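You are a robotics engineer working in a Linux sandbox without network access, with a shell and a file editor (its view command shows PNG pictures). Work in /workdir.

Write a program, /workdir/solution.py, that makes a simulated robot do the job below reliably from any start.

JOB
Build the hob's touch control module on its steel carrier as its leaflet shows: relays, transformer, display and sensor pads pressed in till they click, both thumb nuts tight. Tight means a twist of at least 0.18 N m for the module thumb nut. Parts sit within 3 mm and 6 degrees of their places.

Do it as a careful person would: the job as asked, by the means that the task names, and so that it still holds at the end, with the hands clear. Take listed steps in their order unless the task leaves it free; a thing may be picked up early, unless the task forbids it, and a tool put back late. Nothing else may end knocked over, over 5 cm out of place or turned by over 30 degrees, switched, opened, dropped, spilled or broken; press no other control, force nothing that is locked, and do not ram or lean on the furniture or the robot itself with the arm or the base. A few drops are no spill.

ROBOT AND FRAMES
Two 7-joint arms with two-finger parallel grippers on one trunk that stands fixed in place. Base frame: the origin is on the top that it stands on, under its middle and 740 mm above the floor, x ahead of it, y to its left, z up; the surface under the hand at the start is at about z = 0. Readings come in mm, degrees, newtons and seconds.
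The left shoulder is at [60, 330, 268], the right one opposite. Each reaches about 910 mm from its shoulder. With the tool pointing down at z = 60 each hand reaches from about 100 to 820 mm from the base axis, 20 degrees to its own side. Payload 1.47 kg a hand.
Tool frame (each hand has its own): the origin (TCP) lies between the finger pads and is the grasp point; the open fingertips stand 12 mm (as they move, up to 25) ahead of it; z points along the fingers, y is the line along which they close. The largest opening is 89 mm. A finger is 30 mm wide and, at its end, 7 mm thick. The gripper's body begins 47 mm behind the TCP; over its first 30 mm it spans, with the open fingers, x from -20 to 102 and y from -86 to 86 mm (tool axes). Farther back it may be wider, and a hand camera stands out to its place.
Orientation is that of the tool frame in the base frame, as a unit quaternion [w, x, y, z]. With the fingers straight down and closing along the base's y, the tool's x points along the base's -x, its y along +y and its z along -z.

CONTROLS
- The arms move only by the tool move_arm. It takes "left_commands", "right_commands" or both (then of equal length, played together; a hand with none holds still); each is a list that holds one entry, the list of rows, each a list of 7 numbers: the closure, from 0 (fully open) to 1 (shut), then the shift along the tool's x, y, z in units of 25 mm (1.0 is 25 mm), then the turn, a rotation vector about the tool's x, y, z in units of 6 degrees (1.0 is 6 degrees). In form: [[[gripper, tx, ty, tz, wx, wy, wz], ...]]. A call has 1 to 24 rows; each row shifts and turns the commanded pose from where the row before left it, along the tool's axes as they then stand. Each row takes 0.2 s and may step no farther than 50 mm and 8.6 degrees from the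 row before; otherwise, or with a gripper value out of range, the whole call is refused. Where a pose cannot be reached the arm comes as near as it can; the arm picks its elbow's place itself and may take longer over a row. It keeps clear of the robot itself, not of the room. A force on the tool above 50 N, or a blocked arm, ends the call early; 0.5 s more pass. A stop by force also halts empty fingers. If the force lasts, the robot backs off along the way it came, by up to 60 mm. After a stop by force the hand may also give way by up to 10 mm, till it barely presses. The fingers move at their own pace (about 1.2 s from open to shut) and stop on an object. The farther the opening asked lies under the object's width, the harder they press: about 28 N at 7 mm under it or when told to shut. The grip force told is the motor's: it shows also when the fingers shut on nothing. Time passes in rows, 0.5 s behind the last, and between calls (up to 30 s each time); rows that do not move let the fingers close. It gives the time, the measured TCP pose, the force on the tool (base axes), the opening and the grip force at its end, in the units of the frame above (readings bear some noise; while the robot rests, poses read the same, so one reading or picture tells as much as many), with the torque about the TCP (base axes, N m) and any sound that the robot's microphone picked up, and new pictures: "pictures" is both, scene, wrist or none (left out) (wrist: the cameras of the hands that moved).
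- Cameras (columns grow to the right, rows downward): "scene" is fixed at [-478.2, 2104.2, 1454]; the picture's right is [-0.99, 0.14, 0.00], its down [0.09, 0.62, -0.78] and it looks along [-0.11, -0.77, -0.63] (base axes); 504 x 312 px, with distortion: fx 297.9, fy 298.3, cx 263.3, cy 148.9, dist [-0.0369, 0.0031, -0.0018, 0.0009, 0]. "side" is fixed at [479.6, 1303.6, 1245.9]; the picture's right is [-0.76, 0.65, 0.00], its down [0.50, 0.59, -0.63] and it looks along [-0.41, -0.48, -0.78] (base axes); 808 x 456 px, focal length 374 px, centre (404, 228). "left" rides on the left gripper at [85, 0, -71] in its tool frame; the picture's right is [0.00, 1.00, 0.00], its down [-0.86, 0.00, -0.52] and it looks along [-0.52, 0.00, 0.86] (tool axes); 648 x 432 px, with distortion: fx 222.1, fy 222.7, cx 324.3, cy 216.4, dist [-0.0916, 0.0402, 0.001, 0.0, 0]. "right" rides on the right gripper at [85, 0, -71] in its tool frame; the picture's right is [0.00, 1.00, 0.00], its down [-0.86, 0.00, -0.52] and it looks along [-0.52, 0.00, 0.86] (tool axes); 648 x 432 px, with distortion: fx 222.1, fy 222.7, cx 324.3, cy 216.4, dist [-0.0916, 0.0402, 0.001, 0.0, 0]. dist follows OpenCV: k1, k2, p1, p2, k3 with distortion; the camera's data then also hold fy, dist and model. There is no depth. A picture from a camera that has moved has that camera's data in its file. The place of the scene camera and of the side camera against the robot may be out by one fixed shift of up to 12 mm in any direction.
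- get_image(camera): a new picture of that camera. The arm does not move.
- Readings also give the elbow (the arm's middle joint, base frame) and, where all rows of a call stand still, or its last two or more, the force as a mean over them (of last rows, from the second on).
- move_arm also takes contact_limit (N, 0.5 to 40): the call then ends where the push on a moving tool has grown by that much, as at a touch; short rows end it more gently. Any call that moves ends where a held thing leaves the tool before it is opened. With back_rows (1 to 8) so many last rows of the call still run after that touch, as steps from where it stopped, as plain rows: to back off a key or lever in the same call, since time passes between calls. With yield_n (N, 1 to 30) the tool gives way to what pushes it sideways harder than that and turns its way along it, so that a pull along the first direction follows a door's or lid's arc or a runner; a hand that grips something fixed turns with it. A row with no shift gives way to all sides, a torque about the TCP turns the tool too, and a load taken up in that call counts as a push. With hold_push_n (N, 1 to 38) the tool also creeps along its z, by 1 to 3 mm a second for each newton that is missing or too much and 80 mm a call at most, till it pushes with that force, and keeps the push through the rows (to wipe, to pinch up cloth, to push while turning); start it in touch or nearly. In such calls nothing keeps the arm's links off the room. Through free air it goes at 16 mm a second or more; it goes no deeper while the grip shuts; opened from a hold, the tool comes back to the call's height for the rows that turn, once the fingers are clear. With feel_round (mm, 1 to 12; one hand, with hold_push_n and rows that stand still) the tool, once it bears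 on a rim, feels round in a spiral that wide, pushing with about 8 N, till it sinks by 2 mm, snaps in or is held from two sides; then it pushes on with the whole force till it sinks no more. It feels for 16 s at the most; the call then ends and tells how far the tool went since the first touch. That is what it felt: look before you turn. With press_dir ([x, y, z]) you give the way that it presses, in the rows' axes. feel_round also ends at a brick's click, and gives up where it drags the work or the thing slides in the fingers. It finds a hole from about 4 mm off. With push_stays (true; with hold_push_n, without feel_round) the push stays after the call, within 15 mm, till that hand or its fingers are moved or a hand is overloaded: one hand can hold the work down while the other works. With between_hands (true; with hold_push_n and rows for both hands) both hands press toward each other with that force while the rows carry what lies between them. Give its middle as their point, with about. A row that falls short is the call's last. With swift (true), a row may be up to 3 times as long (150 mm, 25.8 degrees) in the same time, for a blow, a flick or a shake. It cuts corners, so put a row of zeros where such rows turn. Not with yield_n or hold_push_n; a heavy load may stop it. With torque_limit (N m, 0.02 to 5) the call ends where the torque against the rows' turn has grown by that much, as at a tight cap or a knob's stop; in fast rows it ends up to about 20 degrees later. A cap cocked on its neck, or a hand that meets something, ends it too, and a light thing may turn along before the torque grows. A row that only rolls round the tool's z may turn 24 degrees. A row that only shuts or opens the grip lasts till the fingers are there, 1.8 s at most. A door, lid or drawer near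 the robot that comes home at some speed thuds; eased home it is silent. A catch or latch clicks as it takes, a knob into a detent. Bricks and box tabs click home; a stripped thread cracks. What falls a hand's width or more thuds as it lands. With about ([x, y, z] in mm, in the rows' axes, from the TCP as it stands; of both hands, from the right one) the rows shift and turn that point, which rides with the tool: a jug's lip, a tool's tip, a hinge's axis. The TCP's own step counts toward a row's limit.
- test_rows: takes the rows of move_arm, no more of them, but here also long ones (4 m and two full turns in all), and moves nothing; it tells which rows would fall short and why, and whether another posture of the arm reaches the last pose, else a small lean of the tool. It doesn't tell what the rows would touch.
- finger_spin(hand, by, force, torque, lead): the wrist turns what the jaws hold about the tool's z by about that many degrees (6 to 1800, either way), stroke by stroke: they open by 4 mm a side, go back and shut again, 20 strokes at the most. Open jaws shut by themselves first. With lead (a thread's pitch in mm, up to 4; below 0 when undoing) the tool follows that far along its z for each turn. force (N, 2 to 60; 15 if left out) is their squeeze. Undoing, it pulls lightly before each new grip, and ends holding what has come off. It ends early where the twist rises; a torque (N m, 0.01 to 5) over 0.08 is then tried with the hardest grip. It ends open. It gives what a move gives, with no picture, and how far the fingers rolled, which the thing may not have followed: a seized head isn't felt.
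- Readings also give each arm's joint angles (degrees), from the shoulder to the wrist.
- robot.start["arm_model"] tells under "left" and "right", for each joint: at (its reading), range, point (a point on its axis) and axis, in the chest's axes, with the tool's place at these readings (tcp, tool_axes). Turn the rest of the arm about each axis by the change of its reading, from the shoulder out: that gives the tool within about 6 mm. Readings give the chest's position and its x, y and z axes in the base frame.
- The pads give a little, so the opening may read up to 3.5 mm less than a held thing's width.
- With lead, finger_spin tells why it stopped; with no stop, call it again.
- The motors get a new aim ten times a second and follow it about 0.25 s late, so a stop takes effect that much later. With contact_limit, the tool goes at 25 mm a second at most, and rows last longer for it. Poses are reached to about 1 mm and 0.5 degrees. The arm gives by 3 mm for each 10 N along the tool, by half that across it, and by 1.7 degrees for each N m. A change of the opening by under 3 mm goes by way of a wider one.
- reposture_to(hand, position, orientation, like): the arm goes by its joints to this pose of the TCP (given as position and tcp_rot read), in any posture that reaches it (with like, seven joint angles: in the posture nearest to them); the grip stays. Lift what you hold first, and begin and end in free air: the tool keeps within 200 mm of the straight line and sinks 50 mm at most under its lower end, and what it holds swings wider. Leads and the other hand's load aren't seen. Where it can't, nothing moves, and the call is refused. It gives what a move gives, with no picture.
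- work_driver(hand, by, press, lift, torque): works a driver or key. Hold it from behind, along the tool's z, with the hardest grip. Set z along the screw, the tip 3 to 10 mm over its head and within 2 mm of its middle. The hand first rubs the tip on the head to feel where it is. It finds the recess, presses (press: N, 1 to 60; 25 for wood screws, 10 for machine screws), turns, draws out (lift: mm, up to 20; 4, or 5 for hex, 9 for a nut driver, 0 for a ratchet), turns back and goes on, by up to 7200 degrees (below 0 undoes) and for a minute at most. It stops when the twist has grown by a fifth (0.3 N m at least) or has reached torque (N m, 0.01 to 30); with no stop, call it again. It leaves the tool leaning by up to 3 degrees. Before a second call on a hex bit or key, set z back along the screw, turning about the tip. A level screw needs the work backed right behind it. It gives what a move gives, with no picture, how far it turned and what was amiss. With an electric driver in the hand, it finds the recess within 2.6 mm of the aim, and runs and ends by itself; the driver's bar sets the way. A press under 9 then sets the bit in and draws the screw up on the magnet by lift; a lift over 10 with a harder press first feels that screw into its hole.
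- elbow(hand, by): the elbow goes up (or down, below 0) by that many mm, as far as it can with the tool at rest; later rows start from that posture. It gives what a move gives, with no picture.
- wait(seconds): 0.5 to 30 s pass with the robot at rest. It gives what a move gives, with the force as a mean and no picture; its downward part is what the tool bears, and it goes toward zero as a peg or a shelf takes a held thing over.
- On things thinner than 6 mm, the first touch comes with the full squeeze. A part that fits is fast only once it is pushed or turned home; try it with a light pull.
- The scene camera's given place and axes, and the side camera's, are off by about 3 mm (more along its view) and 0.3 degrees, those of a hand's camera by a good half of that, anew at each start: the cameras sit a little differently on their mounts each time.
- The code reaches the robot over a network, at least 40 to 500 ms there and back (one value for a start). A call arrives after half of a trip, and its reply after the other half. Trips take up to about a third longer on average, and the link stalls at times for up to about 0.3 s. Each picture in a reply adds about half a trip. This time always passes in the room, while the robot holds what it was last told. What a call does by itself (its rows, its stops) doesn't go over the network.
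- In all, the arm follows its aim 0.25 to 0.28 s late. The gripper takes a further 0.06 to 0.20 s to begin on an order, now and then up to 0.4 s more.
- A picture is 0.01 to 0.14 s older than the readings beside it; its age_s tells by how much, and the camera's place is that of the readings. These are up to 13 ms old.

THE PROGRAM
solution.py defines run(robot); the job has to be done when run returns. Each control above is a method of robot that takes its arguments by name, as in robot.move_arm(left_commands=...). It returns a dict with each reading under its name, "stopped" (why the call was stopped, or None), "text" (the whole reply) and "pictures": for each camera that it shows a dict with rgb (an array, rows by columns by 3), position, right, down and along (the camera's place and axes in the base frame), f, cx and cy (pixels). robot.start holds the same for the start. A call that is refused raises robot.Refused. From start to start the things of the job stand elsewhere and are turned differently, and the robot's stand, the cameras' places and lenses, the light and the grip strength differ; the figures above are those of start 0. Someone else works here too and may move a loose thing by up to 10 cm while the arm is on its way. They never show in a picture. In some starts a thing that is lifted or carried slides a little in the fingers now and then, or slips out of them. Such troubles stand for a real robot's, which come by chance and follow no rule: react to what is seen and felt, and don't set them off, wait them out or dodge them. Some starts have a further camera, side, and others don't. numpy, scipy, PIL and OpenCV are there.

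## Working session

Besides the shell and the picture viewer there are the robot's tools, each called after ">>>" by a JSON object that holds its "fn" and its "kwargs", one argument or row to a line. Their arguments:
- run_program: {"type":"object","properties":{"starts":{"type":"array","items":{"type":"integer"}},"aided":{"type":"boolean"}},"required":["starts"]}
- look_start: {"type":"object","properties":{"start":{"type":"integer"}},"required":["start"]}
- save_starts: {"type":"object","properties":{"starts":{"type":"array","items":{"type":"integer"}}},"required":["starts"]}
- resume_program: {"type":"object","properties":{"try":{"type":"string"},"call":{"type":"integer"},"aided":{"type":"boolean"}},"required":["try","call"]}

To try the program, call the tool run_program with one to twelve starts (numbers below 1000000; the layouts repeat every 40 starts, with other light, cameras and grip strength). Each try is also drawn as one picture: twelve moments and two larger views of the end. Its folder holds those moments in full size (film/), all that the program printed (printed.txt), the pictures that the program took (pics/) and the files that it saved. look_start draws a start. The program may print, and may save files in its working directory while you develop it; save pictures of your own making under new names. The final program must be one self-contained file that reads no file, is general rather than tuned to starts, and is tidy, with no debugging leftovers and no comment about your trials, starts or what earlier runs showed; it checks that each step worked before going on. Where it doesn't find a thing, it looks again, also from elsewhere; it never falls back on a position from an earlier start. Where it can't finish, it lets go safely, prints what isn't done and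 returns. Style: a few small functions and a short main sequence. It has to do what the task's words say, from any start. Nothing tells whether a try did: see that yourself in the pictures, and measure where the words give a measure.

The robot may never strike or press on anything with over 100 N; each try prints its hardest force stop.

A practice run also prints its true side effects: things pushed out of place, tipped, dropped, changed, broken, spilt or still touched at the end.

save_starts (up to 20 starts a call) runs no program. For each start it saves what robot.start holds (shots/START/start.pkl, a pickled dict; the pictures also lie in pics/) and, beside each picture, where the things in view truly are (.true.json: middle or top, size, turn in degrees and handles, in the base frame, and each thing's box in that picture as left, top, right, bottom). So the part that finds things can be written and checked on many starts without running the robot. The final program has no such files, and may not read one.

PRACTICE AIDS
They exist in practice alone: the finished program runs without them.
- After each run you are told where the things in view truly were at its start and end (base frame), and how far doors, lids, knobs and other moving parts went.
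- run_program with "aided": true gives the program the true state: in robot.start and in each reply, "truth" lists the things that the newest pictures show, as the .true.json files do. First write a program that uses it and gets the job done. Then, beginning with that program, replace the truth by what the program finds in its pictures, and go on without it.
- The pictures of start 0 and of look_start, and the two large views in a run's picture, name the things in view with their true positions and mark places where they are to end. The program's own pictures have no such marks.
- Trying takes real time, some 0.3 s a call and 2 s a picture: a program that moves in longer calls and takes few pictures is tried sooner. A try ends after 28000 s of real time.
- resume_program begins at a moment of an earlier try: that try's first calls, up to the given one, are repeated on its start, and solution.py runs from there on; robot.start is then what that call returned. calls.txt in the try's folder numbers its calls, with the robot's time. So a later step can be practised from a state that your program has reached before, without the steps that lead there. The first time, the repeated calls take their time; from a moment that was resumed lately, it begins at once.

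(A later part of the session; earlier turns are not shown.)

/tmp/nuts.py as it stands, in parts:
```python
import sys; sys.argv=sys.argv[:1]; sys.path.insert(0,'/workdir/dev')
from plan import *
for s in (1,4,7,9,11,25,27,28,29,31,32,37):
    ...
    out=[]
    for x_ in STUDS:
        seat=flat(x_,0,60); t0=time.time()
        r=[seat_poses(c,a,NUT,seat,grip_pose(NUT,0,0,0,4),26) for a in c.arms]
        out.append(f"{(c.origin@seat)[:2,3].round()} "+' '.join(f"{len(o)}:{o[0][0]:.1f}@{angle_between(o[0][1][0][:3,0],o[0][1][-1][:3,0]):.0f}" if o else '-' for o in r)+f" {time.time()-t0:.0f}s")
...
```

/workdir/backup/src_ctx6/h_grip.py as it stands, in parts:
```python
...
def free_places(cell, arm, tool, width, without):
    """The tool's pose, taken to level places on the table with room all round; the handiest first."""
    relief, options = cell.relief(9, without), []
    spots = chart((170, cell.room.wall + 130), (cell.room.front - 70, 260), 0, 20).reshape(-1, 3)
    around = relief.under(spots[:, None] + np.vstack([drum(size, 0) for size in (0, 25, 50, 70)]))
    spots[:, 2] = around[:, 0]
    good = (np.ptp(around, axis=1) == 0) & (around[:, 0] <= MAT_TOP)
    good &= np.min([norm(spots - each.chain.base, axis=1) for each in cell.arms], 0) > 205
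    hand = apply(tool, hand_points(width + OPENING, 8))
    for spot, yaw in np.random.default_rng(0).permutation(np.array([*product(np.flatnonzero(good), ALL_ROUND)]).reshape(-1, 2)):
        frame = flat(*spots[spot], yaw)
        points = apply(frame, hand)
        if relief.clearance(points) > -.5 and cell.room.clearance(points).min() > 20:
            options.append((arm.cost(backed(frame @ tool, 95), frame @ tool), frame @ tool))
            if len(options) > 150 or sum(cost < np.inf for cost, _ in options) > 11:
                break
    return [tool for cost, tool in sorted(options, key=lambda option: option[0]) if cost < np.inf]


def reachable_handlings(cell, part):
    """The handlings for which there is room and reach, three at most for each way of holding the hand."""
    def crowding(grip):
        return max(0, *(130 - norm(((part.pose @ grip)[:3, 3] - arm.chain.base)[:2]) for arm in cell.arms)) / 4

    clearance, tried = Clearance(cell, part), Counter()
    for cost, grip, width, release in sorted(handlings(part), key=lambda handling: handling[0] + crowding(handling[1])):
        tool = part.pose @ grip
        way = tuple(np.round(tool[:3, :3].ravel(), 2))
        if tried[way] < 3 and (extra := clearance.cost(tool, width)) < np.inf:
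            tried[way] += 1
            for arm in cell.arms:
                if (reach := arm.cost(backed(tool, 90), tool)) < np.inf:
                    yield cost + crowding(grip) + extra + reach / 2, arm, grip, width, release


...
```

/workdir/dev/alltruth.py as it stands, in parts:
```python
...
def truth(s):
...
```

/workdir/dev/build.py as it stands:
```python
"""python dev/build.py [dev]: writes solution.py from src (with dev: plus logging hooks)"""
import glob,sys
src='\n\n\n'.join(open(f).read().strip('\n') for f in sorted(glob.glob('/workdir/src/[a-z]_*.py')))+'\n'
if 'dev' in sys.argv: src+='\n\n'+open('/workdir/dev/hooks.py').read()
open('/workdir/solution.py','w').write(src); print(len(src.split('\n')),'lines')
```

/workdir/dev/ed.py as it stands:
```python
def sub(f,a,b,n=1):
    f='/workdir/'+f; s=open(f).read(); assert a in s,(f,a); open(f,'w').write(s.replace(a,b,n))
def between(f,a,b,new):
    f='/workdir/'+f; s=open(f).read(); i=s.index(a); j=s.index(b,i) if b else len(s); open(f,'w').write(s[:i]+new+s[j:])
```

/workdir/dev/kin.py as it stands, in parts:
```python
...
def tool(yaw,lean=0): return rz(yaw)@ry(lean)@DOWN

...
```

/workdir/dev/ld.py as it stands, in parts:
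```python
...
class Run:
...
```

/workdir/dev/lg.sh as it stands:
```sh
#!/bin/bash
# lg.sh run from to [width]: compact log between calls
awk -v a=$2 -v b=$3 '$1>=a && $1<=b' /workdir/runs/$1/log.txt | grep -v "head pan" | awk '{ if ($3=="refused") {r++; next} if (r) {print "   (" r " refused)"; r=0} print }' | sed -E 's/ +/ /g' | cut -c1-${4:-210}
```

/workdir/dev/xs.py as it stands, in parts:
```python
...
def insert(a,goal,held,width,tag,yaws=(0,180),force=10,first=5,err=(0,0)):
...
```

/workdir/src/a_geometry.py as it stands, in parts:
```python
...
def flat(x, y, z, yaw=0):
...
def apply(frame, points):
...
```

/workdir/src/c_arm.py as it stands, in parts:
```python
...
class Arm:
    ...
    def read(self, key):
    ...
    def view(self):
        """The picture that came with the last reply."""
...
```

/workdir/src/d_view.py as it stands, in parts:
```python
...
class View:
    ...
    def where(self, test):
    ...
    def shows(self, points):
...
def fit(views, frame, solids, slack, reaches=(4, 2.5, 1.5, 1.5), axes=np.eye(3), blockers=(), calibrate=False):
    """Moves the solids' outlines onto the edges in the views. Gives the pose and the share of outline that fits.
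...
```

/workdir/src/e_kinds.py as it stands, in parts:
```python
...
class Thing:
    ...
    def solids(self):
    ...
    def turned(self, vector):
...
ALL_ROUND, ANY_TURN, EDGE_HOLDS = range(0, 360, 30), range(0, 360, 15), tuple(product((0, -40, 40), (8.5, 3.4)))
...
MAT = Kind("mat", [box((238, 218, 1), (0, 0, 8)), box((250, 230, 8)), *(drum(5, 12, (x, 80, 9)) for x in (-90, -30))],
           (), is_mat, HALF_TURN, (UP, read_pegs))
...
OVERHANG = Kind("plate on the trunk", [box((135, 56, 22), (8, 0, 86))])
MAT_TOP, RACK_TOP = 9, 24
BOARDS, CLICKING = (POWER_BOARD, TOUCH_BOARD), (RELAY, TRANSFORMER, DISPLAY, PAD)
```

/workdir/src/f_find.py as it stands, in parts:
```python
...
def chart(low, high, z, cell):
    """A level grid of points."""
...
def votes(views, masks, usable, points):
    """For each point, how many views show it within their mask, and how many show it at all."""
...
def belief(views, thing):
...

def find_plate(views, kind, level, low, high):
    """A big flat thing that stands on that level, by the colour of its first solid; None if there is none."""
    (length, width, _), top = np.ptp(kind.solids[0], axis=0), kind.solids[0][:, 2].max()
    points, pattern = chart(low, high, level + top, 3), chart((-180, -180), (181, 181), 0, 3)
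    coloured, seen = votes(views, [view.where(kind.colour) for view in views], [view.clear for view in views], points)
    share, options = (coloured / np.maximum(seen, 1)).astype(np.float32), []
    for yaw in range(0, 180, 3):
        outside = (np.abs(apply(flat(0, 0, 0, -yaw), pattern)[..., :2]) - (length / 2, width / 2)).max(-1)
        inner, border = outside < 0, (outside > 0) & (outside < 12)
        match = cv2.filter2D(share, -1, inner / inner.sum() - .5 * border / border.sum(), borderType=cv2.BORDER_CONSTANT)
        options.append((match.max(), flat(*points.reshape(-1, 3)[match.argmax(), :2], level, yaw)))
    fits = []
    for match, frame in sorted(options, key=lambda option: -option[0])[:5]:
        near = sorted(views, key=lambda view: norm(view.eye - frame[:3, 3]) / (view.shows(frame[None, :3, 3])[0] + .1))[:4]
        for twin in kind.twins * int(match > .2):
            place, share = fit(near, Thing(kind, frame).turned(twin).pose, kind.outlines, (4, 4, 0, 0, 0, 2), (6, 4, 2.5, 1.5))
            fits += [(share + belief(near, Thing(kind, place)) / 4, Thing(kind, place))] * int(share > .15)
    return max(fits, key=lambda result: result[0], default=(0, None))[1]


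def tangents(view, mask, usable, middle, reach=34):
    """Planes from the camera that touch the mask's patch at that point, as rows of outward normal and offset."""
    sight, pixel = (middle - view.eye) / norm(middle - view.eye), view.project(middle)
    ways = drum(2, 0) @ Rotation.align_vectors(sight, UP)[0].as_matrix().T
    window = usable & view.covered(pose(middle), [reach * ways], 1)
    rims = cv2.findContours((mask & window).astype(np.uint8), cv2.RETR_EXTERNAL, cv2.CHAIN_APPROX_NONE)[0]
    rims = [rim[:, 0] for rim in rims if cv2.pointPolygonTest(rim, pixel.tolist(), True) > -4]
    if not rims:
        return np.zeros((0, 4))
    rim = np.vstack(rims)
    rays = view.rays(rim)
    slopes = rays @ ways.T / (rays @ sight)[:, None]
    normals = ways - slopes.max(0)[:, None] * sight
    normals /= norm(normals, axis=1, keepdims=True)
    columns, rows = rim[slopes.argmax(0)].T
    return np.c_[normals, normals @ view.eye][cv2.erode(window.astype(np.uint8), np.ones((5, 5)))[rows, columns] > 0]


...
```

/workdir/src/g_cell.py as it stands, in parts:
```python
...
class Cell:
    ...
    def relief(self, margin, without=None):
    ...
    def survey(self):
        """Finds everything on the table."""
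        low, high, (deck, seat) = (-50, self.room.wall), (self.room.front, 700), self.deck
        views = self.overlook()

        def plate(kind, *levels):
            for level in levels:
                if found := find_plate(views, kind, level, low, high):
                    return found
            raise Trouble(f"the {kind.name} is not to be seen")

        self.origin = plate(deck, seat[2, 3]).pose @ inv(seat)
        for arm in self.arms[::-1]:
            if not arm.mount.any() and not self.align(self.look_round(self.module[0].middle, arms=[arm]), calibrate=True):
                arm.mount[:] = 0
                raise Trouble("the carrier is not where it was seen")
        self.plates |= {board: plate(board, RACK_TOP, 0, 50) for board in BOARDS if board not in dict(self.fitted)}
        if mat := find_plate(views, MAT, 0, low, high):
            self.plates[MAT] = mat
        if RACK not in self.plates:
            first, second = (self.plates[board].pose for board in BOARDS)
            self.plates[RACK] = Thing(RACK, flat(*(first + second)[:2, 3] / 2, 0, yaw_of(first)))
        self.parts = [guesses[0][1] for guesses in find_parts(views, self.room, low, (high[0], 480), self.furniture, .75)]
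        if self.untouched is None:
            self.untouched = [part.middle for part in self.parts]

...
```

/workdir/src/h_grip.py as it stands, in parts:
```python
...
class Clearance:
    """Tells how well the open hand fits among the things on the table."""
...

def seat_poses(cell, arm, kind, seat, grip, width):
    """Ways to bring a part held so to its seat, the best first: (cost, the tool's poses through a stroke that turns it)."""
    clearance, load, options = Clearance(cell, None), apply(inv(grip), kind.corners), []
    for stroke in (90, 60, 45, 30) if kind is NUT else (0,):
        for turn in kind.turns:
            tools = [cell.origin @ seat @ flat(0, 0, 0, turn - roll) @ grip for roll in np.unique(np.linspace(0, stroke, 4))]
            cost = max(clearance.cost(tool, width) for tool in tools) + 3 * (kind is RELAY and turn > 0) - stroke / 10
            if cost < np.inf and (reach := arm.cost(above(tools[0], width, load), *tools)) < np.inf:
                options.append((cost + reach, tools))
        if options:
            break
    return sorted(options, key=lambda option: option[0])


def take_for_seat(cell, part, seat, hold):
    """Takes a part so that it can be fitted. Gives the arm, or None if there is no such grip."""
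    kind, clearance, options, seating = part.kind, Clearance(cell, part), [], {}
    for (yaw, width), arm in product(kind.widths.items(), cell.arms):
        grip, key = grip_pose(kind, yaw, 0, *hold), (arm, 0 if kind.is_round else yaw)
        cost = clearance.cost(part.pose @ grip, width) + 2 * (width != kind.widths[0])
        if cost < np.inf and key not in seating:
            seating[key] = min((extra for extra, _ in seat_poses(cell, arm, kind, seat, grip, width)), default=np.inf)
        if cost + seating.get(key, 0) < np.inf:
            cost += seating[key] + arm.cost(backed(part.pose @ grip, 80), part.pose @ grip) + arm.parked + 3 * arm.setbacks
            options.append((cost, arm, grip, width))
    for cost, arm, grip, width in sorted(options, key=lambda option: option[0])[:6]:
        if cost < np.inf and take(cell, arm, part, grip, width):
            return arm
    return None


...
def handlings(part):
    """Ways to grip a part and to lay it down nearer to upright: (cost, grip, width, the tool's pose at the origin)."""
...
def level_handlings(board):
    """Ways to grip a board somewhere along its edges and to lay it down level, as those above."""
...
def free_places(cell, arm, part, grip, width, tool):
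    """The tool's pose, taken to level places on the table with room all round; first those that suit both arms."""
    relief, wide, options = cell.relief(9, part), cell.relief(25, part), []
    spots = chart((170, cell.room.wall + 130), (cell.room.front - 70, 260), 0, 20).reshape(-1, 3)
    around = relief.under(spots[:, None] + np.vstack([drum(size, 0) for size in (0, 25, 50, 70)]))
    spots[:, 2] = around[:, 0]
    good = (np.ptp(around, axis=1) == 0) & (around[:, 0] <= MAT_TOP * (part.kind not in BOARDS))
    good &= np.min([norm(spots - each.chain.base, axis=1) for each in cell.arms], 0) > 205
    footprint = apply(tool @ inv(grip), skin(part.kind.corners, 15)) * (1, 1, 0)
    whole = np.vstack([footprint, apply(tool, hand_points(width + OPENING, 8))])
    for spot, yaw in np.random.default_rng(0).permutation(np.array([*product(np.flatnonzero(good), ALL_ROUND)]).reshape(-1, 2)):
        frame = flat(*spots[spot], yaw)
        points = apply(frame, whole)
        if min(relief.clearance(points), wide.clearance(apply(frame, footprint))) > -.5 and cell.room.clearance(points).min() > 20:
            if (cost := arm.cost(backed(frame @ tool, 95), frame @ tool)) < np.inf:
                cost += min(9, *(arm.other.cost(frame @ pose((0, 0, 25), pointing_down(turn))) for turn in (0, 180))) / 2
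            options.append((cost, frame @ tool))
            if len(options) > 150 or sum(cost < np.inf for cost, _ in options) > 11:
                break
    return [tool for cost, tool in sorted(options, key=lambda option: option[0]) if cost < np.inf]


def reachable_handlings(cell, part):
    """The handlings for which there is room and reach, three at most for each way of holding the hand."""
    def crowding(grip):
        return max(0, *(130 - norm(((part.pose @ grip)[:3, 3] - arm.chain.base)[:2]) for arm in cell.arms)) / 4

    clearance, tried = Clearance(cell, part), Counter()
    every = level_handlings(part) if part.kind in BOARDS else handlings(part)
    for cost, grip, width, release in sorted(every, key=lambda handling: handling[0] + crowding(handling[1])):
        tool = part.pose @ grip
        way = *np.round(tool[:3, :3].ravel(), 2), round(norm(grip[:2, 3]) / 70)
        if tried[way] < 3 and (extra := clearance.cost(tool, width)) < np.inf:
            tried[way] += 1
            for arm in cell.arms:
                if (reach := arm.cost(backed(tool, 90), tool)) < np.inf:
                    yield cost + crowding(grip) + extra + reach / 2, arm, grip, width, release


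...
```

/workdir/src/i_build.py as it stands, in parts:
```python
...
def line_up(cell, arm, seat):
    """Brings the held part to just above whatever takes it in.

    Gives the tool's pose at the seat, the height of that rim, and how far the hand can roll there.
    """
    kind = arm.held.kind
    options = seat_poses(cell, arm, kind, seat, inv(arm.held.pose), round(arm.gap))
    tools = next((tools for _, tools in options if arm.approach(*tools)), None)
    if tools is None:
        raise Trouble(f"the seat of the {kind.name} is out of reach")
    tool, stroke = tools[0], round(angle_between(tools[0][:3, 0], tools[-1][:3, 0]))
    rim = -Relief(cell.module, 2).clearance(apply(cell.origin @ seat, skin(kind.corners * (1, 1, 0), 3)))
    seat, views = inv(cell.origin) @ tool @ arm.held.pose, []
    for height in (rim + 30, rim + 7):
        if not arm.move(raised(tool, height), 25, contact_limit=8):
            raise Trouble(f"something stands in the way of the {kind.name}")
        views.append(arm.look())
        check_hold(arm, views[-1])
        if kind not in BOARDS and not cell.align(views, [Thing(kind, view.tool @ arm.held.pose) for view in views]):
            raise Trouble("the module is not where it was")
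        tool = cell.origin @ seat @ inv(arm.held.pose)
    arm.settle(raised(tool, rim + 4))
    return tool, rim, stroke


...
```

```bash
cd /workdir/dev; python - <<'E'
from ed import *
between('src/f_find.py','def find_plate(','def tangents(','''def plate_guesses(views, kind, level, low, high):
    """Poses on that level at which the first solid of a big flat thing covers its colour best."""
    (length, width, _), top = np.ptp(kind.solids[0], axis=0), kind.solids[0][:, 2].max()
    points, pattern = chart(low, high, level + top, 3), chart((-180, -180), (181, 181), 0, 3)
    coloured, seen = votes(views, [view.where(kind.colour) for view in views], [view.clear for view in views], points)
    share, options = (coloured / np.maximum(seen, 1)).astype(np.float32), []
    for yaw in range(0, 180, 3):
        outside = (np.abs(apply(flat(0, 0, 0, -yaw), pattern)[..., :2]) - (length / 2, width / 2)).max(-1)
        inner, border = outside < 0, (outside > 0) & (outside < 12)
        match = cv2.filter2D(share, -1, inner / inner.sum() - .5 * border / border.sum(), borderType=cv2.BORDER_CONSTANT)
        options.append((match.max(), flat(*points.reshape(-1, 3)[match.argmax(), :2], level, yaw)))
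    return [frame for match, frame in sorted(options, key=lambda option: -option[0])[:5] if match > .2]


def find_plate(views, kind, levels, low, high):
    """A big flat thing that stands on one of these levels, by choice on the first; None if there is none."""
    fits = []
    for level in levels:
        for frame, twin in product(plate_guesses(views, kind, level, low, high), kind.twins):
            near = sorted(views, key=lambda view: norm(view.eye - frame[:3, 3]) / (view.shows(frame[None, :3, 3])[0] + .1))[:4]
            place, share = fit(near, Thing(kind, frame).turned(twin).pose, kind.outlines, (4, 4, 0, 0, 0, 2), (6, 4, 2.5, 1.5))
            if share > .15:
                fits.append((share + belief(near, Thing(kind, place)) / 4 + .05 * (level == levels[0]), Thing(kind, place)))
    return max(fits, key=lambda result: result[0], default=(0, None))[1]


''')
sub('src/g_cell.py','''            for level in levels:
                if found := find_plate(views, kind, level, low, high):
                    return found
''','''            if found := find_plate(views, kind, levels, low, high):
                return found
''')
sub('src/g_cell.py','plate(board, RACK_TOP, 0, 50)','plate(board, RACK_TOP, 0, MAT_TOP, 50)')
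sub('src/g_cell.py','find_plate(views, MAT, 0, low, high)','find_plate(views, MAT, [0], low, high)')
sub('src/h_grip.py','(around[:, 0] <= MAT_TOP * (part.kind not in BOARDS))','(around[:, 0] <= MAT_TOP)')
sub('src/h_grip.py','''    every = level_handlings(part) if part.kind in BOARDS else handlings(part)
''','''    every, most = (level_handlings(part), np.inf) if part.kind in BOARDS else (handlings(part), 3)
''')
sub('src/h_grip.py','way = *np.round(tool[:3, :3].ravel(), 2), round(norm(grip[:2, 3]) / 70)','way = tuple(np.round(tool[:3, :3].ravel(), 2))')
sub('src/h_grip.py','tried[way] < 3 and','tried[way] < most and')
sub('src/h_grip.py','cell.relief(25, part)','cell.relief(18, part)')
sub('src/h_grip.py','product(np.flatnonzero(good), ALL_ROUND)','product(np.flatnonzero(good), ANY_TURN)')
E
cat ld.py; grep -n "survey" ../runs/039_start3/log.txt | cut -c1-80 | head -4
cat > /tmp/lv.py <<'E'
import sys; args=sys.argv[1:]; sys.argv=sys.argv[:1]; sys.path.insert(0,'/workdir/dev')
from ld import *
import x, re
for s in args:
    r=Run(f'039_start{s}'); L=open(f'/workdir/runs/039_start{s}/log.txt').read().split('\n')
    n=int(next(l for l in L if 'find_plate' in l).split()[0]); ids=[i for i in r.D if 0<i<=n] if hasattr(r,'D') else None
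    V=[r(i) for i in ids]; out=[]
    for k in BOARDS:
        t0=time.time(); sh=[]
        for lv in (24,0,9,50):
            best=0
            for frame,twin in product(plate_guesses(V,k,lv,(-50,-480),(520,700)),k.twins):
                near=sorted(V,key=lambda v:norm(v.eye-frame[:3,3])/(v.shows(frame[None,:3,3])[0]+.1))[:4]
                best=max(best,fit(near,Thing(k,frame).turned(twin).pose,k.outlines,(4,4,0,0,0,2),(6,4,2.5,1.5))[1])
            sh.append(round(float(best),2))
        out.append(f'{sh} {time.time()-t0:.0f}s')
    print(s,len(V),*out,flush=True)
E
```

```text
from x import *
from PIL import Image
KINDS={k.name:k for k in list(globals().values()) if isinstance(k,Kind)}
class Run:
    def __init__(s,name):
        s.dir=glob.glob(f'/workdir/runs/*{name}')[-1]; s.meta={}
        with open(s.dir+'/views.pk','rb') as f:
            while True:
                try: d=pickle.load(f)
                except Exception: break
                s.meta[d['id']]=d
        s.files=sorted(f for f in glob.glob(s.dir+'/pics/*.png') if 'left' in f or 'right' in f)
        s.files=[f for f in s.files if not os.path.basename(f).startswith('000')]
        s.files.sort(key=lambda f:int(os.path.basename(f).split('_')[0]))
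        s.file=dict(zip([i for i in s.meta if i>0],s.files))
        s.mount={d['hand']:d['mount'] for d in s.meta.values()}
    def __call__(s,i):
        d=s.meta[i]; v=View.__new__(View); v.__dict__.update(d); v.mount=s.mount[d['hand']]
        assert d['hand'] in s.file[i]
        v.image=np.array(Image.open(s.file[i]))[...,:3].astype(np.float32); return v
    def between(s,a,b): return [s(i) for i in s.meta if a<=i<=b and i>0]
def held(v): return Thing(KINDS[v.held[0]],v.tool@v.held[1])
def true(v,name): return [(t['centre'],t['tilt'],t['yaw']) for t in v.truth if name in t['name']]
1:   2    1.8  > survey
8:  64  107.1  < survey Room(wall=np.float64(-684.0), front=np.float64(531.0)) [
399: 905 1912.8   > survey
402: 948 1981.1   < survey Room(wall=np.float64(-684.0), front=np.float64(531.0)
```

```bash
cd /workdir/dev; sed -i 's/ids=\[i for i in r.D if 0<i<=n\] if hasattr(r,.D.) else None/ids=[i for i in r.meta if 0<i<=n]/' /tmp/lv.py; (python /tmp/lv.py 1 3 7 9 10 11 14 25 29 31 32 37 > /tmp/s0.txt 2>&1 & BOARDS=1 python plan.py 7 9 11 29 > /tmp/s1.txt 2>&1; wait); cat /tmp/s0.txt /tmp/s1.txt
```

```text
1 10 [0.85, 0.33, 0.33, 0.31] 13s [0.83, 0.36, 0.36, 0.34] 11s
3 12 [0.89, 0.31, 0.32, 0.31] 13s [0.84, 0.32, 0.36, 0.32] 11s
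7 10 [0.85, 0.29, 0.33, 0.31] 12s [0.86, 0.3, 0.33, 0.29] 10s
9 10 [0.83, 0.33, 0.32, 0.35] 11s [0.86, 0.32, 0.36, 0.33] 10s
10 10 [0.83, 0.33, 0.35, 0.32] 10s [0.85, 0.31, 0.34, 0.31] 8s
11 10 [0.83, 0.35, 0.36, 0.32] 11s [0.8, 0.33, 0.37, 0.33] 9s
14 10 [0.66, 0.25, 0.25, 0.25] 10s [0.77, 0.24, 0.28, 0.24] 10s
25 10 [0.78, 0.31, 0.33, 0.31] 9s [0.84, 0.3, 0.35, 0.3] 9s
29 10 [0.84, 0.34, 0.36, 0.34] 11s [0.86, 0.35, 0.39, 0.36] 10s
31 10 [0.83, 0.33, 0.33, 0.34] 11s [0.87, 0.32, 0.36, 0.33] 11s
32 10 [0.82, 0.31, 0.31, 0.3] 10s [0.84, 0.3, 0.33, 0.28] 11s
37 10 [0.76, 0.34, 0.37, 0.34] 12s [0.82, 0.35, 0.37, 0.36] 10s
7 power board [208. 433.  28.] 0 seat [175. 130.] NO WAY 8.5s
9 power board [287. 441.  28.] tilt 0 left lean 0 off/depth -0.0 3.4 -> lean 0 [ 410. -233.   12.] tilt 0 4.9s then (-60, [False, True, False, True, False, True])
9 touch board [396. 459.  29.] tilt 0 left lean 0 off/depth -0.0 3.4 -> lean 0 [ 410. -233.   14.] tilt 0 5.3s then (-60, [False, True, False, True, False, True])
11 power board [229. 430.  28.] tilt 0 left lean 0 off/depth 60.0 3.4 -> lean 0 [230.  36.   4.] tilt 0 4.9s then (-165, [False, True, False, True, False, True])
11 touch board [338. 412.  29.] tilt 0 left lean 0 off/depth -0.0 3.4 -> lean 0 [310.  76.   5.] tilt 0 4.0s then (60, [False, True, False, True, False, True])
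29 power board [306. 492.  28.] tilt 0 left lean 0 off/depth -0.0 3.4 -> lean 0 [ 290. -213.   12.] tilt 0 3.8s then (90, [False, True, False, True, False, True])
29 touch board [414. 471.  29.] tilt 0 left lean 0 off/depth -0.0 3.4 -> lean 0 [ 290. -213.   14.] tilt 0 4.0s then (-90, [False, True, False, True, False, True])
```

```bash
cd /workdir/dev; python - <<'E'
from ed import *
sub('src/h_grip.py','(around[:, 0] <= MAT_TOP)','(around[:, 0] <= (CARRIER_TOP if part.kind in BOARDS else MAT_TOP))')
sub('src/e_kinds.py','MAT_TOP, RACK_TOP = 9, 24','MAT_TOP, CARRIER_TOP, RACK_TOP = 9, 15, 24')
sub('src/g_cell.py','plate(board, RACK_TOP, 0, MAT_TOP, 50)','plate(board, RACK_TOP, 0, MAT_TOP, CARRIER_TOP, 50)')
sub('src/f_find.py','''    """A big flat thing that stands on one of these levels, by choice on the first; None if there is none."""''','''    """A big flat thing that stands on one of these levels; None if there is none."""''')
sub('src/f_find.py','''                fits.append((share + belief(near, Thing(kind, place)) / 4 + .05 * (level == levels[0]), Thing(kind, place)))
''','''                fits.append((share + belief(near, Thing(kind, place)) / 4, Thing(kind, place)))
        if any(score > .7 for score, _ in fits):
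            break
''')
sub('src/h_grip.py','def seat_poses(cell, arm, kind, seat, grip, width):','def seat_poses(cell, arm, part, seat, grip, width):')
sub('src/h_grip.py','''    clearance, load, options = Clearance(cell, None), apply(inv(grip), kind.corners), []
''','''    kind, clearance, load, options = part.kind, Clearance(cell, part), apply(inv(grip), part.kind.corners), []
''')
sub('src/h_grip.py','seat_poses(cell, arm, kind, seat, grip, width)), default','seat_poses(cell, arm, part, seat, grip, width)), default')
sub('src/i_build.py','seat_poses(cell, arm, kind, seat, inv(','seat_poses(cell, arm, arm.held, seat, inv(')
E
sed -i 's/seat_poses(c,a,NUT,/seat_poses(c,a,Thing(NUT,pose()),/' /tmp/nuts.py
(BOARDS=1 python plan.py 7 9 > /tmp/s0.txt 2>&1 & BOARDS=1 python plan.py 11 29 > /tmp/s1.txt 2>&1; wait); cat /tmp/s0.txt /tmp/s1.txt
```

```text
7 power board [208. 433.  28.] tilt 0 left lean 0 off/depth -80.0 3.4 -> lean 0 [170. 118.  18.] tilt 0 4.5s then (-150, [False, True, False, True, False, True])
9 power board [287. 441.  28.] tilt 0 left lean 0 off/depth -0.0 3.4 -> lean 0 [ 410. -233.   12.] tilt 0 3.7s then (-60, [False, True, False, True, False, True])
9 touch board [396. 459.  29.] tilt 0 left lean 0 off/depth -0.0 3.4 -> lean 0 [ 410. -233.   14.] tilt 0 3.3s then (-60, [False, True, False, True, False, True])
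11 power board [229. 430.  28.] tilt 0 left lean 0 off/depth 60.0 3.4 -> lean 0 [230.  36.   4.] tilt 0 4.6s then (-165, [False, True, False, True, False, True])
11 touch board [338. 412.  29.] tilt 0 left lean 0 off/depth -0.0 3.4 -> lean 0 [310.  76.   5.] tilt 0 3.5s then (60, [False, True, False, True, False, True])
29 power board [306. 492.  28.] tilt 0 left lean 0 off/depth -0.0 3.4 -> lean 0 [ 290. -213.   12.] tilt 0 3.1s then (90, [False, True, False, True, False, True])
29 touch board [414. 471.  29.] tilt 0 left lean 0 off/depth -0.0 3.4 -> lean 0 [ 290. -213.   14.] tilt 0 3.0s then (-90, [False, True, False, True, False, True])
```

```bash
cd /workdir; echo '{"stop":1}' > dev/cfg.json; python dev/build.py dev
```

```text
1630 lines
```

>>> {"fn": "run_program", "kwargs": {
  "starts": [7,9,11,29],
  "aided": true
}}

```text
start 7: the program ran to its end; ended at 312 s after 154 calls; force stops 0; side effects: none; picture: runs/042_start7/film.png
truly, at the start (base frame, mm): module carrier middle [175.0, 130.0, 37.0], turned -91.0 degrees; brown power board middle [208.0, 433.0, 28.0], turned -80.0 degrees; green touch board middle [316.0, 453.0, 29.0], turned -80.0 degrees; white spacer middle [211.0, -246.0, 24.0], turned -26.0 degrees; white spacer middle [300.0, -83.0, 24.0], turned -142.0 degrees; blue relay middle [186.0, -77.0, 19.0], turned -105.0 degrees; blue relay middle [381.0, -160.0, 10.0], turned 99.0 degrees; blue relay middle [340.0, 35.0, 10.0], turned 179.0 degrees; blue relay middle [273.0, 96.0, 10.0], turned 161.0 degrees; small transformer middle [248.0, -359.0, 12.0], turned 35.0 degrees; digit display middle [338.0, -227.0, 16.0], turned 30.0 degrees; sensor pad middle [251.0, 161.0, 8.0], turned -165.0 degrees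; sensor pad middle [47.0, 131.0, 8.0], turned 7.0 degrees; sensor pad middle [381.0, 29.0, 8.0], turned -162.0 degrees; module thumb nut middle [255.0, -196.0, 16.0], turned 68.0 degrees; module thumb nut middle [394.0, -97.0, 7.0], turned -176.0 degrees
truly, at the end (base frame, mm): module carrier middle [175.0, 130.0, 37.0], turned -91.0 degrees; brown power board middle [175.0, 129.0, 28.0], turned -91.0 degrees; green touch board middle [316.0, 453.0, 29.0], turned -80.0 degrees; white spacer middle [211.0, -246.0, 24.0], turned -26.0 degrees; white spacer middle [300.0, -83.0, 24.0], turned -142.0 degrees; blue relay middle [186.0, -77.0, 19.0], turned -105.0 degrees; blue relay middle [381.0, -160.0, 10.0], turned 99.0 degrees; blue relay middle [340.0, 35.0, 10.0], turned 179.0 degrees; blue relay middle [273.0, 96.0, 10.0], turned 161.0 degrees; small transformer middle [248.0, -359.0, 12.0], turned 35.0 degrees; digit display middle [338.0, -227.0, 16.0], turned 30.0 degrees; sensor pad middle [251.0, 161.0, 8.0], turned -165.0 degrees; sensor pad middle [47.0, 131.0, 8.0], turned 7.0 degrees; sensor pad middle [381.0, 29.0, 8.0], turned -162.0 degrees; module thumb nut middle [255.0, -196.0, 16.0], turned 68.0 degrees; module thumb nut middle [394.0, -97.0, 7.0], turned -176.0 degrees
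Giving up: dev stop. Not fitted: relay, relay, relay, relay, transformer, spacer, spacer, touch board, thumb nut, thumb nut, display, sensor pad, sensor pad, sensor pad

start 9: the program ran to its end; ended at 469 s after 200 calls; force stops 0; side effects: none; picture: runs/042_start9/film.png
truly, at the start (base frame, mm): module carrier middle [155.0, 200.0, 37.0], turned -180.0 degrees; brown power board middle [287.0, 441.0, 28.0], turned -81.0 degrees; green touch board middle [396.0, 459.0, 29.0], turned -81.0 degrees; white spacer middle [336.0, 124.0, 15.0], turned -91.0 degrees; white spacer middle [272.0, -95.0, 24.0], turned -97.0 degrees; blue relay middle [367.0, 179.0, 10.0], turned -108.0 degrees; blue relay middle [251.0, 92.0, 10.0], turned 14.0 degrees; blue relay middle [307.0, -123.0, 19.0], turned -37.0 degrees; blue relay middle [196.0, -190.0, 10.0], turned 1.0 degrees; small transformer middle [271.0, -184.0, 21.0], turned 173.0 degrees; digit display middle [431.0, 84.0, 7.0], turned 11.0 degrees; sensor pad middle [335.0, 57.0, 8.0], turned -169.0 degrees; sensor pad middle [335.0, -253.0, 17.0], turned -90.0 degrees; module thumb nut middle [244.0, 31.0, 7.0], turned 34.0 degrees; module thumb nut middle [261.0, -241.0, 16.0], turned -107.0 degrees; kit board with a blue mat middle [334.0, -160.0, 11.0], turned -90.0 degrees
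truly, at the end (base frame, mm): module carrier middle [155.0, 200.0, 37.0], turned -180.0 degrees; brown power board middle [154.0, 200.0, 28.0], turned -180.0 degrees; green touch board middle [396.0, 459.0, 29.0], turned -81.0 degrees; white spacer middle [336.0, 124.0, 15.0], turned -91.0 degrees; white spacer middle [272.0, -95.0, 24.0], turned -97.0 degrees; blue relay middle [367.0, 179.0, 10.0], turned -108.0 degrees; blue relay middle [251.0, 92.0, 10.0], turned 14.0 degrees; blue relay middle [307.0, -123.0, 19.0], turned -37.0 degrees; blue relay middle [196.0, -190.0, 10.0], turned 1.0 degrees; small transformer middle [271.0, -184.0, 21.0], turned 173.0 degrees; digit display middle [426.0, 82.0, 7.0], turned 15.0 degrees; sensor pad middle [335.0, 57.0, 8.0], turned -169.0 degrees; sensor pad middle [60.0, -71.0, 8.0], turned -162.0 degrees; sensor pad middle [335.0, -253.0, 17.0], turned -90.0 degrees; module thumb nut middle [244.0, 31.0, 7.0], turned 34.0 degrees; module thumb nut middle [261.0, -241.0, 16.0], turned -107.0 degrees
Trying again: the left arm was stopped on its way.
Giving up: dev stop. Not fitted: relay, relay, relay, relay, transformer, spacer, spacer, touch board, thumb nut, thumb nut, display, sensor pad, sensor pad, sensor pad

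start 11: the program ran to its end; ended at 443 s after 218 calls; force stops 0; side effects: none; picture: runs/042_start11/film.png
truly, at the start (base frame, mm): module carrier middle [97.0, 152.0, 37.0], turned 18.0 degrees; brown power board middle [229.0, 430.0, 28.0], turned -100.0 degrees; green touch board middle [338.0, 412.0, 29.0], turned -100.0 degrees; white spacer middle [193.0, -161.0, 24.0], turned 2.0 degrees; white spacer middle [250.0, -367.0, 15.0], turned 138.0 degrees; blue relay middle [199.0, -391.0, 10.0], turned 69.0 degrees; blue relay middle [202.0, -38.0, 10.0], turned -130.0 degrees; small transformer middle [410.0, 94.0, 12.0], turned -119.0 degrees; digit display middle [331.0, -115.0, 16.0], turned -96.0 degrees; sensor pad middle [277.0, -250.0, 17.0], turned -137.0 degrees; sensor pad middle [332.0, -3.0, 8.0], turned -154.0 degrees; sensor pad middle [257.0, -180.0, 17.0], turned -119.0 degrees; module thumb nut middle [250.0, -65.0, 7.0], turned 49.0 degrees; leaflet middle [575.0, -317.0, 133.0], turned -90.0 degrees; leaflet middle [575.0, 110.0, 133.0], turned -90.0 degrees; kit board with a blue mat middle [284.0, -210.0, 11.0], turned -90.0 degrees
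truly, at the end (base frame, mm): module carrier middle [97.0, 152.0, 37.0], turned 18.0 degrees; brown power board middle [97.0, 152.0, 28.0], turned 18.0 degrees; green touch board middle [338.0, 412.0, 29.0], turned -100.0 degrees; white spacer middle [193.0, -161.0, 24.0], turned 2.0 degrees; white spacer middle [250.0, -367.0, 15.0], turned 138.0 degrees; blue relay middle [82.0, -42.0, 10.0], turned 31.0 degrees; blue relay middle [199.0, -391.0, 10.0], turned 69.0 degrees; blue relay middle [202.0, -38.0, 10.0], turned -130.0 degrees; blue relay middle [38.0, -232.0, 10.0], turned -137.0 degrees; small transformer middle [410.0, 94.0, 12.0], turned -119.0 degrees; digit display middle [331.0, -115.0, 16.0], turned -96.0 degrees; sensor pad middle [277.0, -250.0, 17.0], turned -137.0 degrees; sensor pad middle [332.0, -3.0, 8.0], turned -154.0 degrees; module thumb nut middle [92.0, -140.0, 7.0], turned -141.0 degrees; module thumb nut middle [250.0, -65.0, 7.0], turned 49.0 degrees
Trying again: the power board is no longer where it was.
Giving up: dev stop. Not fitted: relay, relay, relay, relay, transformer, spacer, spacer, touch board, thumb nut, thumb nut, display, sensor pad, sensor pad, sensor pad

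start 29: the program ran to its end; ended at 345 s after 167 calls; force stops 0; side effects: none; picture: runs/042_start29/film.png
truly, at the start (base frame, mm): module carrier middle [153.0, 201.0, 37.0], turned 6.0 degrees; brown power board middle [306.0, 492.0, 28.0], turned -101.0 degrees; green touch board middle [414.0, 471.0, 29.0], turned -101.0 degrees; white spacer middle [255.0, 52.0, 15.0], turned 121.0 degrees; white spacer middle [422.0, -237.0, 24.0], turned 32.0 degrees; blue relay middle [491.0, -66.0, 10.0], turned -51.0 degrees; blue relay middle [473.0, -265.0, 8.0], turned -159.0 degrees; blue relay middle [414.0, 34.0, 10.0], turned 48.0 degrees; blue relay middle [336.0, 151.0, 10.0], turned -133.0 degrees; small transformer middle [286.0, -371.0, 12.0], turned 115.0 degrees; digit display middle [370.0, -125.0, 16.0], turned -173.0 degrees; sensor pad middle [497.0, 156.0, 8.0], turned 73.0 degrees; sensor pad middle [402.0, -193.0, 17.0], turned 45.0 degrees; sensor pad middle [184.0, 28.0, 8.0], turned 55.0 degrees; kit board with a blue mat middle [334.0, -160.0, 11.0], turned -90.0 degrees; leaflet middle [625.0, -267.0, 133.0], turned -90.0 degrees
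truly, at the end (base frame, mm): module carrier middle [153.0, 201.0, 37.0], turned 6.0 degrees; brown power board middle [154.0, 201.0, 28.0], turned 5.0 degrees; green touch board middle [414.0, 471.0, 29.0], turned -101.0 degrees; white spacer middle [255.0, 52.0, 15.0], turned 121.0 degrees; blue relay middle [491.0, -66.0, 10.0], turned -51.0 degrees; blue relay middle [473.0, -265.0, 8.0], turned -159.0 degrees; blue relay middle [414.0, 34.0, 10.0], turned 48.0 degrees; small transformer middle [286.0, -371.0, 12.0], turned 115.0 degrees; digit display middle [370.0, -125.0, 16.0], turned -173.0 degrees; sensor pad middle [184.0, 28.0, 8.0], turned 55.0 degrees; module thumb nut middle [124.0, 79.0, 7.0], turned -14.0 degrees; module thumb nut middle [107.0, -99.0, 7.0], turned 15.0 degrees
Giving up: dev stop. Not fitted: relay, relay, relay, relay, transformer, spacer, spacer, touch board, thumb nut, thumb nut, display, sensor pad, sensor pad, sensor pad
```

```bash
cd /workdir; dev/lg.sh 042_start9 60 200 230 | grep -v "fit align\|find_plate\|marks" | sed -E 's/ cpu.*//' | cut -c1-250
```

```text
 64 129.2 < survey Room(wall=np.float64(-483.0), front=np.float64(531.0)) [ 154.6 200.6 0. 0. -179.9] [[1.37, -0.53, 1.34, -0.12, -0.01, -0.06], [1.54, 0.06, 1.27, 0.23, -0.0, -0.05]] [('display', 431, 84, 11), ('relay', 250, 92, 
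 64 129.2 > install power board [ 0. 0. 24. 0. 0.]
 92 219.7 fit find_board views [86, 89, 92] [287.4 440.5 24. 0. -80.6] moved [-0.11, 0.2, 0.0] 0.0 share 0.85
 92 219.7 < find_board power board [287.4 440.5 27.5] tilt 0 yaw -80.6 | TRUE brown power board [287.0, 441.0, 28.0] tilt 0 yaw -81.0 off 0.6
 92 219.7 < take_for_seat None
 92 219.7 < take_for_seat None
 92 219.7 < take_for_seat None
 92 219.7 < take_for_seat None
 92 219.7 < take_for_seat None
 92 219.7 < take_for_seat None
 92 219.7 > stand_in_the_open power board [287.4 440.5 27.5] tilt 0 yaw -80.6 | TRUE brown power board [287.0, 441.0, 28.0] tilt 0 yaw -81.0 off 0.6
 92 219.7 > take left power board [287.4 440.5 27.5] tilt 0 yaw -80.6 | TRUE brown power board [287.0, 441.0, 28.0] tilt 0 yaw -81.0 off 0.6 [ 0. -0. 19.6 180. -0. ] 56
 97 237.7 fit take views [97] [287.3 441.2 24. 0. -80.7] moved [-0.16, 0.64, 0.0] -0.0 share 0.80
 104 248.9 fit take views [104] [287.8 441.5 23.7 0.1 -80.8] moved [-0.28, 0.13, 0.0] -0.0 share 0.57
 106 252.4 < take True
 107 254.9 . reposture_to left {} [499.4, 218.8, 228.5] F [-0.1, 0.8, -0.2] T [-0.03, 0.0, -0.01] gap 16.3 ['heard: thud', 'stopped (left hand): the held thing left the tool; the commanded pose is now the measured one']
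 107 254.9 ! stand_in_the_open the left arm was stopped on its way
 107 254.9 ! install the left arm was stopped on its way
 109 256.9 > set_down left [287.6 440.7 43.2 179.8 -80.7]
 115 269.1 let_go power board [287.4 442.2 25. ] tilt 0 yaw -80.8 | TRUE green touch board [396.0, 459.0, 29.0] tilt 0 yaw -81.0 off 109.9
 115 269.1 < set_down power board [287.4 442.2 25. ] tilt 0 yaw -80.8 | TRUE green touch board [396.0, 459.0, 29.0] tilt 0 yaw -81.0 off 109.9
 115 269.1 > survey
 150 337.0 < survey Room(wall=np.float64(-483.0), front=np.float64(531.0)) [ 154.3 200.4 0. 0. -179.8] [[1.37, -0.53, 1.34, -0.12, -0.01, -0.06], [1.54, 0.06, 1.27, 0.23, -0.0, -0.05]] [('display', 428, 82, 9), ('relay', 251, 92, 
 150 337.0 > install power board [ 0. 0. 24. 0. 0.]
 171 415.5 fit find_board views [165, 168, 171] [449.9 200.3 0. 0. -76.9] moved [-0.24, 0.63, 0.0] 0.1 share 0.73
 171 415.5 < find_board power board [449.9 200.3 3.5] tilt 0 yaw -76.9 | TRUE brown power board [450.0, 200.0, 4.0] tilt 0 yaw -77.0 off 0.3
 171 415.5 < take_for_seat None
 171 415.5 > take right power board [449.9 200.3 3.5] tilt 0 yaw -76.9 | TRUE brown power board [450.0, 200.0, 4.0] tilt 0 yaw -77.0 off 0.3 [ -0. 0. 19.6 180. 180. ] 56
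 176 426.0 fit take views [176] [449.8 200. 0. 0. -76.9] moved [-0.09, -0.32, 0.0] -0.0 share 0.77
 179 431.9 fit take views [179] [450.1 200.2 0.1 0.1 -76.8] moved [-0.11, -0.08, 0.0] 0.1 share 0.70
 181 435.5 < take True
 181 435.5 < take_for_seat right
 186 443.7 held power board [155. 200.4 107.5] tilt 0 yaw -179.5 | TRUE brown power board [155.0, 200.0, 108.0] tilt 0 yaw -180.0 off 0.4 gap 56.3
 186 443.7 slid [ 0.1 0. -0.5] shares [0.79, 0.79, 0.57]
 188 447.4 held power board [155.3 200.4 84.3] tilt 0 yaw -179.5 | TRUE brown power board [155.0, 200.0, 84.0] tilt 0 yaw -180.0 off 0.5 gap 56.3
 188 447.4 slid [ 0. 0. -0.] shares [0.79, 0.79, 0.57]
 192 453.2 < line_up ([155.3 200.2 45.5 179.9 0.4], 50.00, 0)
 192 453.2 > push_home right [155.3 200.2 45.5 179.9 0.4] 50.00
 193 457.1 . move_arm right {'contact_limit': 3} [154.9, 200.2, 46.0] F [-0.1, -0.3, 0.1] T [0.0, -0.07, 0.01] gap 56.3 ["stopped in row 15 (right hand): the force on the tool changed by as much as was asked; the commanded pose no
 193 457.1 < push_home True
 197 462.9 let_go power board [154.1 200.4 28. ] tilt 0 yaw -179.5 | TRUE brown power board [154.0, 200.0, 28.0] tilt 0 yaw -180.0 off 0.4
 197 462.9 < install None
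 197 462.9 === DONE 1 power board real 700
 200 469.1 END real 706
```

```bash
cd /workdir; dev/lg.sh 042_start11 60 220 230 | grep -v "fit align\|find_plate\|marks" | sed -E 's/ cpu.*//' | cut -c1-250
```

```text
 61 103.6 < survey Room(wall=np.float64(-534.0), front=np.float64(477.0)) [ 97. 152. 0. 0. 17.6] [[-0.03, 1.44, 2.8, 0.09, 0.06, 0.01], [-0.7, 0.46, 2.33, -0.06, 0.12, 0.14]] [('display', 332, -113, 16), ('transformer', 412, 94, 1
 61 103.6 > install power board [ 0. 0. 24. 0. 0.]
 87 176.8 fit find_board views [81, 84, 87] [229.4 430.3 24. 0. -99.5] moved [0.16, -0.25, 0.0] 0.1 share 0.79
 87 176.8 < find_board power board [229.4 430.3 27.5] tilt 0 yaw -99.5 | TRUE brown power board [229.0, 430.0, 28.0] tilt 0 yaw -100.0 off 0.5
 87 176.8 < take_for_seat None
 87 176.8 < take_for_seat None
 87 176.8 < take_for_seat None
 87 176.8 < take_for_seat None
 87 176.8 < take_for_seat None
 87 176.8 < take_for_seat None
 87 176.8 > stand_in_the_open power board [229.4 430.3 27.5] tilt 0 yaw -99.5 | TRUE brown power board [229.0, 430.0, 28.0] tilt 0 yaw -100.0 off 0.5
 87 176.8 > take left power board [229.4 430.3 27.5] tilt 0 yaw -99.5 | TRUE brown power board [229.0, 430.0, 28.0] tilt 0 yaw -100.0 off 0.5 [-40. 0. 19.6 180. 180. ] 56
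 92 194.7 fit take views [92] [229.3 430.2 24. 0. -99.6] moved [-0.16, -0.07, 0.0] -0.0 share 0.84
 96 200.7 fit take views [96] [229.1 429.8 23.7 0.1 -99.6] moved [-0.16, -0.44, 0.0] 0.0 share 0.68
 98 203.4 < take True
 100 207.2 > set_down left [ 250. 61.4 19.6 180. -120. ]
 102 213.8 . move_arm left {'contact_limit': 2} [249.5, 61.6, 21.9] F [0.1, 0.6, 1.1] T [-0.04, 0.0, -0.04] gap 56.1 ["stopped in row 4 (left hand): the force on the tool changed by as much as was asked; the commanded pose now lie
 106 218.5 let_go power board [269.7 96.6 6. ] tilt 0 yaw 60.1 | TRUE brown power board [270.0, 96.0, 4.0] tilt 0 yaw 60.0 off 0.7
 106 218.5 < set_down power board [269.7 96.6 6. ] tilt 0 yaw 60.1 | TRUE brown power board [270.0, 96.0, 4.0] tilt 0 yaw 60.0 off 0.7
 106 218.5 < stand_in_the_open power board [269.7 96.6 6. ] tilt 0 yaw 60.1 | TRUE brown power board [270.0, 96.0, 4.0] tilt 0 yaw 60.0 off 0.7
 116 239.1 fit find_board views [110, 113, 116] [271. 95.4 2.5 0.5 60.2] moved [1.24, -1.27, 0.0] 0.0 share 0.47
 116 239.1 fit find_board views [110, 113, 116] [ 270.5 95.6 0.2 0.2 -119.8] moved [1.18, -0.28, 0.25] 0.2 share 0.61
 116 239.1 fit find_board views [110, 113, 116] [270.4 95.7 0.1 0. 60.2] moved [1.15, -0.25, 0.12] 0.2 share 0.82
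 116 239.1 fit find_board views [110, 113, 116] [ 270.5 95.6 0.2 0.1 -119.8] moved [1.82, -0.83, 5.4] -0.4 share 0.61
 116 239.1 fit find_board views [110, 113, 116] [270.5 95.7 0.1 0. 60.2] moved [1.8, -0.8, 5.28] -0.4 share 0.82
 116 239.1 fit find_board views [110, 113, 116] [271.3 95.1 1.6 39.4 60.3] moved [-2.62, 0.72, -0.95] -0.3 share 0.43
 116 239.1 fit find_board views [110, 113, 116] [ 271.7 94.8 3.1 41. -119.3] moved [-2.25, 0.44, 0.56] 0.1 share 0.38
 116 239.1 fit find_board views [110, 113, 116] [271.3 95.1 1.3 39.3 60.4] moved [-1.9, 0.5, 0.07] -0.3 share 0.44
 116 239.1 fit find_board views [110, 113, 116] [ 271.5 95. 2.1 40.4 -119.5] moved [-1.69, 0.42, 0.86] -0.1 share 0.38
 116 239.1 < find_board power board [270.4 95.7 3.6] tilt 0 yaw 60.2 | TRUE brown power board [270.0, 96.0, 4.0] tilt 0 yaw 60.0 off 0.6
 116 239.1 < take_for_seat None
 116 239.1 > take right power board [270.4 95.7 3.6] tilt 0 yaw 60.2 | TRUE brown power board [270.0, 96.0, 4.0] tilt 0 yaw 60.0 off 0.6 [ 0. -0. 19.6 180. -0. ] 56
 125 260.5 fit take views [125] [271.4 94.5 0.1 0. 60.2] moved [0.91, -1.13, 0.0] -0.1 share 0.13
 125 260.5 ! take the power board is no longer where it was
 125 260.5 ! take_for_seat the power board is no longer where it was
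 125 260.5 ! install the power board is no longer where it was
 127 263.3 > survey
 165 327.6 < survey Room(wall=np.float64(-534.0), front=np.float64(477.0)) [ 96.9 151.8 0. 0. 17.6] [[-0.03, 1.44, 2.8, 0.09, 0.06, 0.01], [-0.7, 0.46, 2.33, -0.06, 0.12, 0.14]] [('display', 331, -113, 15), ('relay', 38, -231, 11)
 165 327.6 > install power board [ 0. 0. 24. 0. 0.]
 185 394.1 fit find_board views [179, 182, 185] [335.6 116.9 0. 0. 60.8] moved [-0.32, -0.05, 0.0] -0.1 share 0.83
 185 394.1 < find_board power board [335.6 116.9 3.5] tilt 0 yaw 60.8 | TRUE brown power board [336.0, 117.0, 4.0] tilt 0 yaw 61.0 off 0.4
 185 394.1 < take_for_seat None
 185 394.1 > take right power board [335.6 116.9 3.5] tilt 0 yaw 60.8 | TRUE brown power board [336.0, 117.0, 4.0] tilt 0 yaw 61.0 off 0.4 [ 0. -0. 19.6 180. -0. ] 56
 191 403.3 fit take views [191] [335.6 116.6 0. 0. 60.7] moved [0.01, -0.32, 0.0] -0.0 share 0.81
 196 410.1 fit take views [196] [336. 116.9 -0.1 0.1 60.6] moved [0.07, 0.34, 0.0] -0.1 share 0.72
 198 413.0 < take True
 198 413.0 < take_for_seat right
 204 422.6 held power board [ 97.1 152.2 107.5] tilt 0 yaw 17.6 | TRUE brown power board [97.0, 152.0, 108.0] tilt 0 yaw 18.0 off 0.2 gap 55.9
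 204 422.6 slid [ 0.1 0. -0.4] shares [0.82, 0.82, 0.5]
 206 425.5 held power board [ 96.6 151.3 84.1] tilt 0 yaw 17.6 | TRUE brown power board [96.0, 151.0, 84.0] tilt 0 yaw 18.0 off 0.7 gap 55.9
 206 425.5 slid [ 0. -0. -0.] shares [0.82, 0.82, 0.51]
 210 429.8 < line_up ([ 98.3 152.2 45.8 179.5 17.4], 50.00, 0)
 210 429.8 > push_home right [ 98.3 152.2 45.8 179.5 17.4] 50.00
 211 433.4 . move_arm right {'contact_limit': 3} [98.5, 152.5, 46.0] F [0.4, -0.7, 0.7] T [-0.07, 0.31, 0.06] gap 55.9 ["stopped in row 15 (right hand): the force on the tool changed by as much as was asked; the commanded pose now
 211 433.4 < push_home True
 215 437.9 let_go power board [ 97.2 152.2 27.7] tilt 0 yaw 17.5 | TRUE brown power board [97.0, 152.0, 28.0] tilt 0 yaw 18.0 off 0.2
 215 437.9 < install None
 215 437.9 === DONE 1 power board real 699
 218 443.3 END real 705
```

```bash
cd /workdir; grep -h "left the tool" runs/03[2-9]*/log.txt runs/04*/log.txt | sed -E 's/ +/ /g' | awk '{print $4,$5,$6,$7, $(NF-0)}' | sed -E 's/\[.*//' | sort | uniq -c; grep -h "left the tool" runs/03[2-9]*/log.txt | sed -E 's/ +/ /g; s/.*gap/gap/' | cut -c1-110 | sort | uniq | head -30
```

```text
      1 move_arm left {'contact_limit': 8} one']
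      2 move_arm right {} 
      4 reposture_to left {} 
      2 reposture_to right {} 
gap 0.0 ['heard: thud', 'stopped (right hand): the held thing left the tool; the commanded pose is now the mea
gap 0.0 ['stopped (left hand): the held thing left the tool; the commanded pose is now the measured one']
gap 0.0 ['stopped (right hand): the held thing left the tool; the commanded pose is now the measured one']
gap 0.0 ['stopped in row 1 (right hand): the held thing left the tool; the commanded pose is now the measured 
gap 0.0 ['stopped in row 2 (right hand): the held thing left the tool; the commanded pose is now the measured 
gap 0.0 ['stopped in row 4 (left hand): the held thing left the tool; the commanded pose is now the measured o
gap 0.3 ['stopped (left hand): the held thing left the tool; the commanded pose is now the measured one']
```

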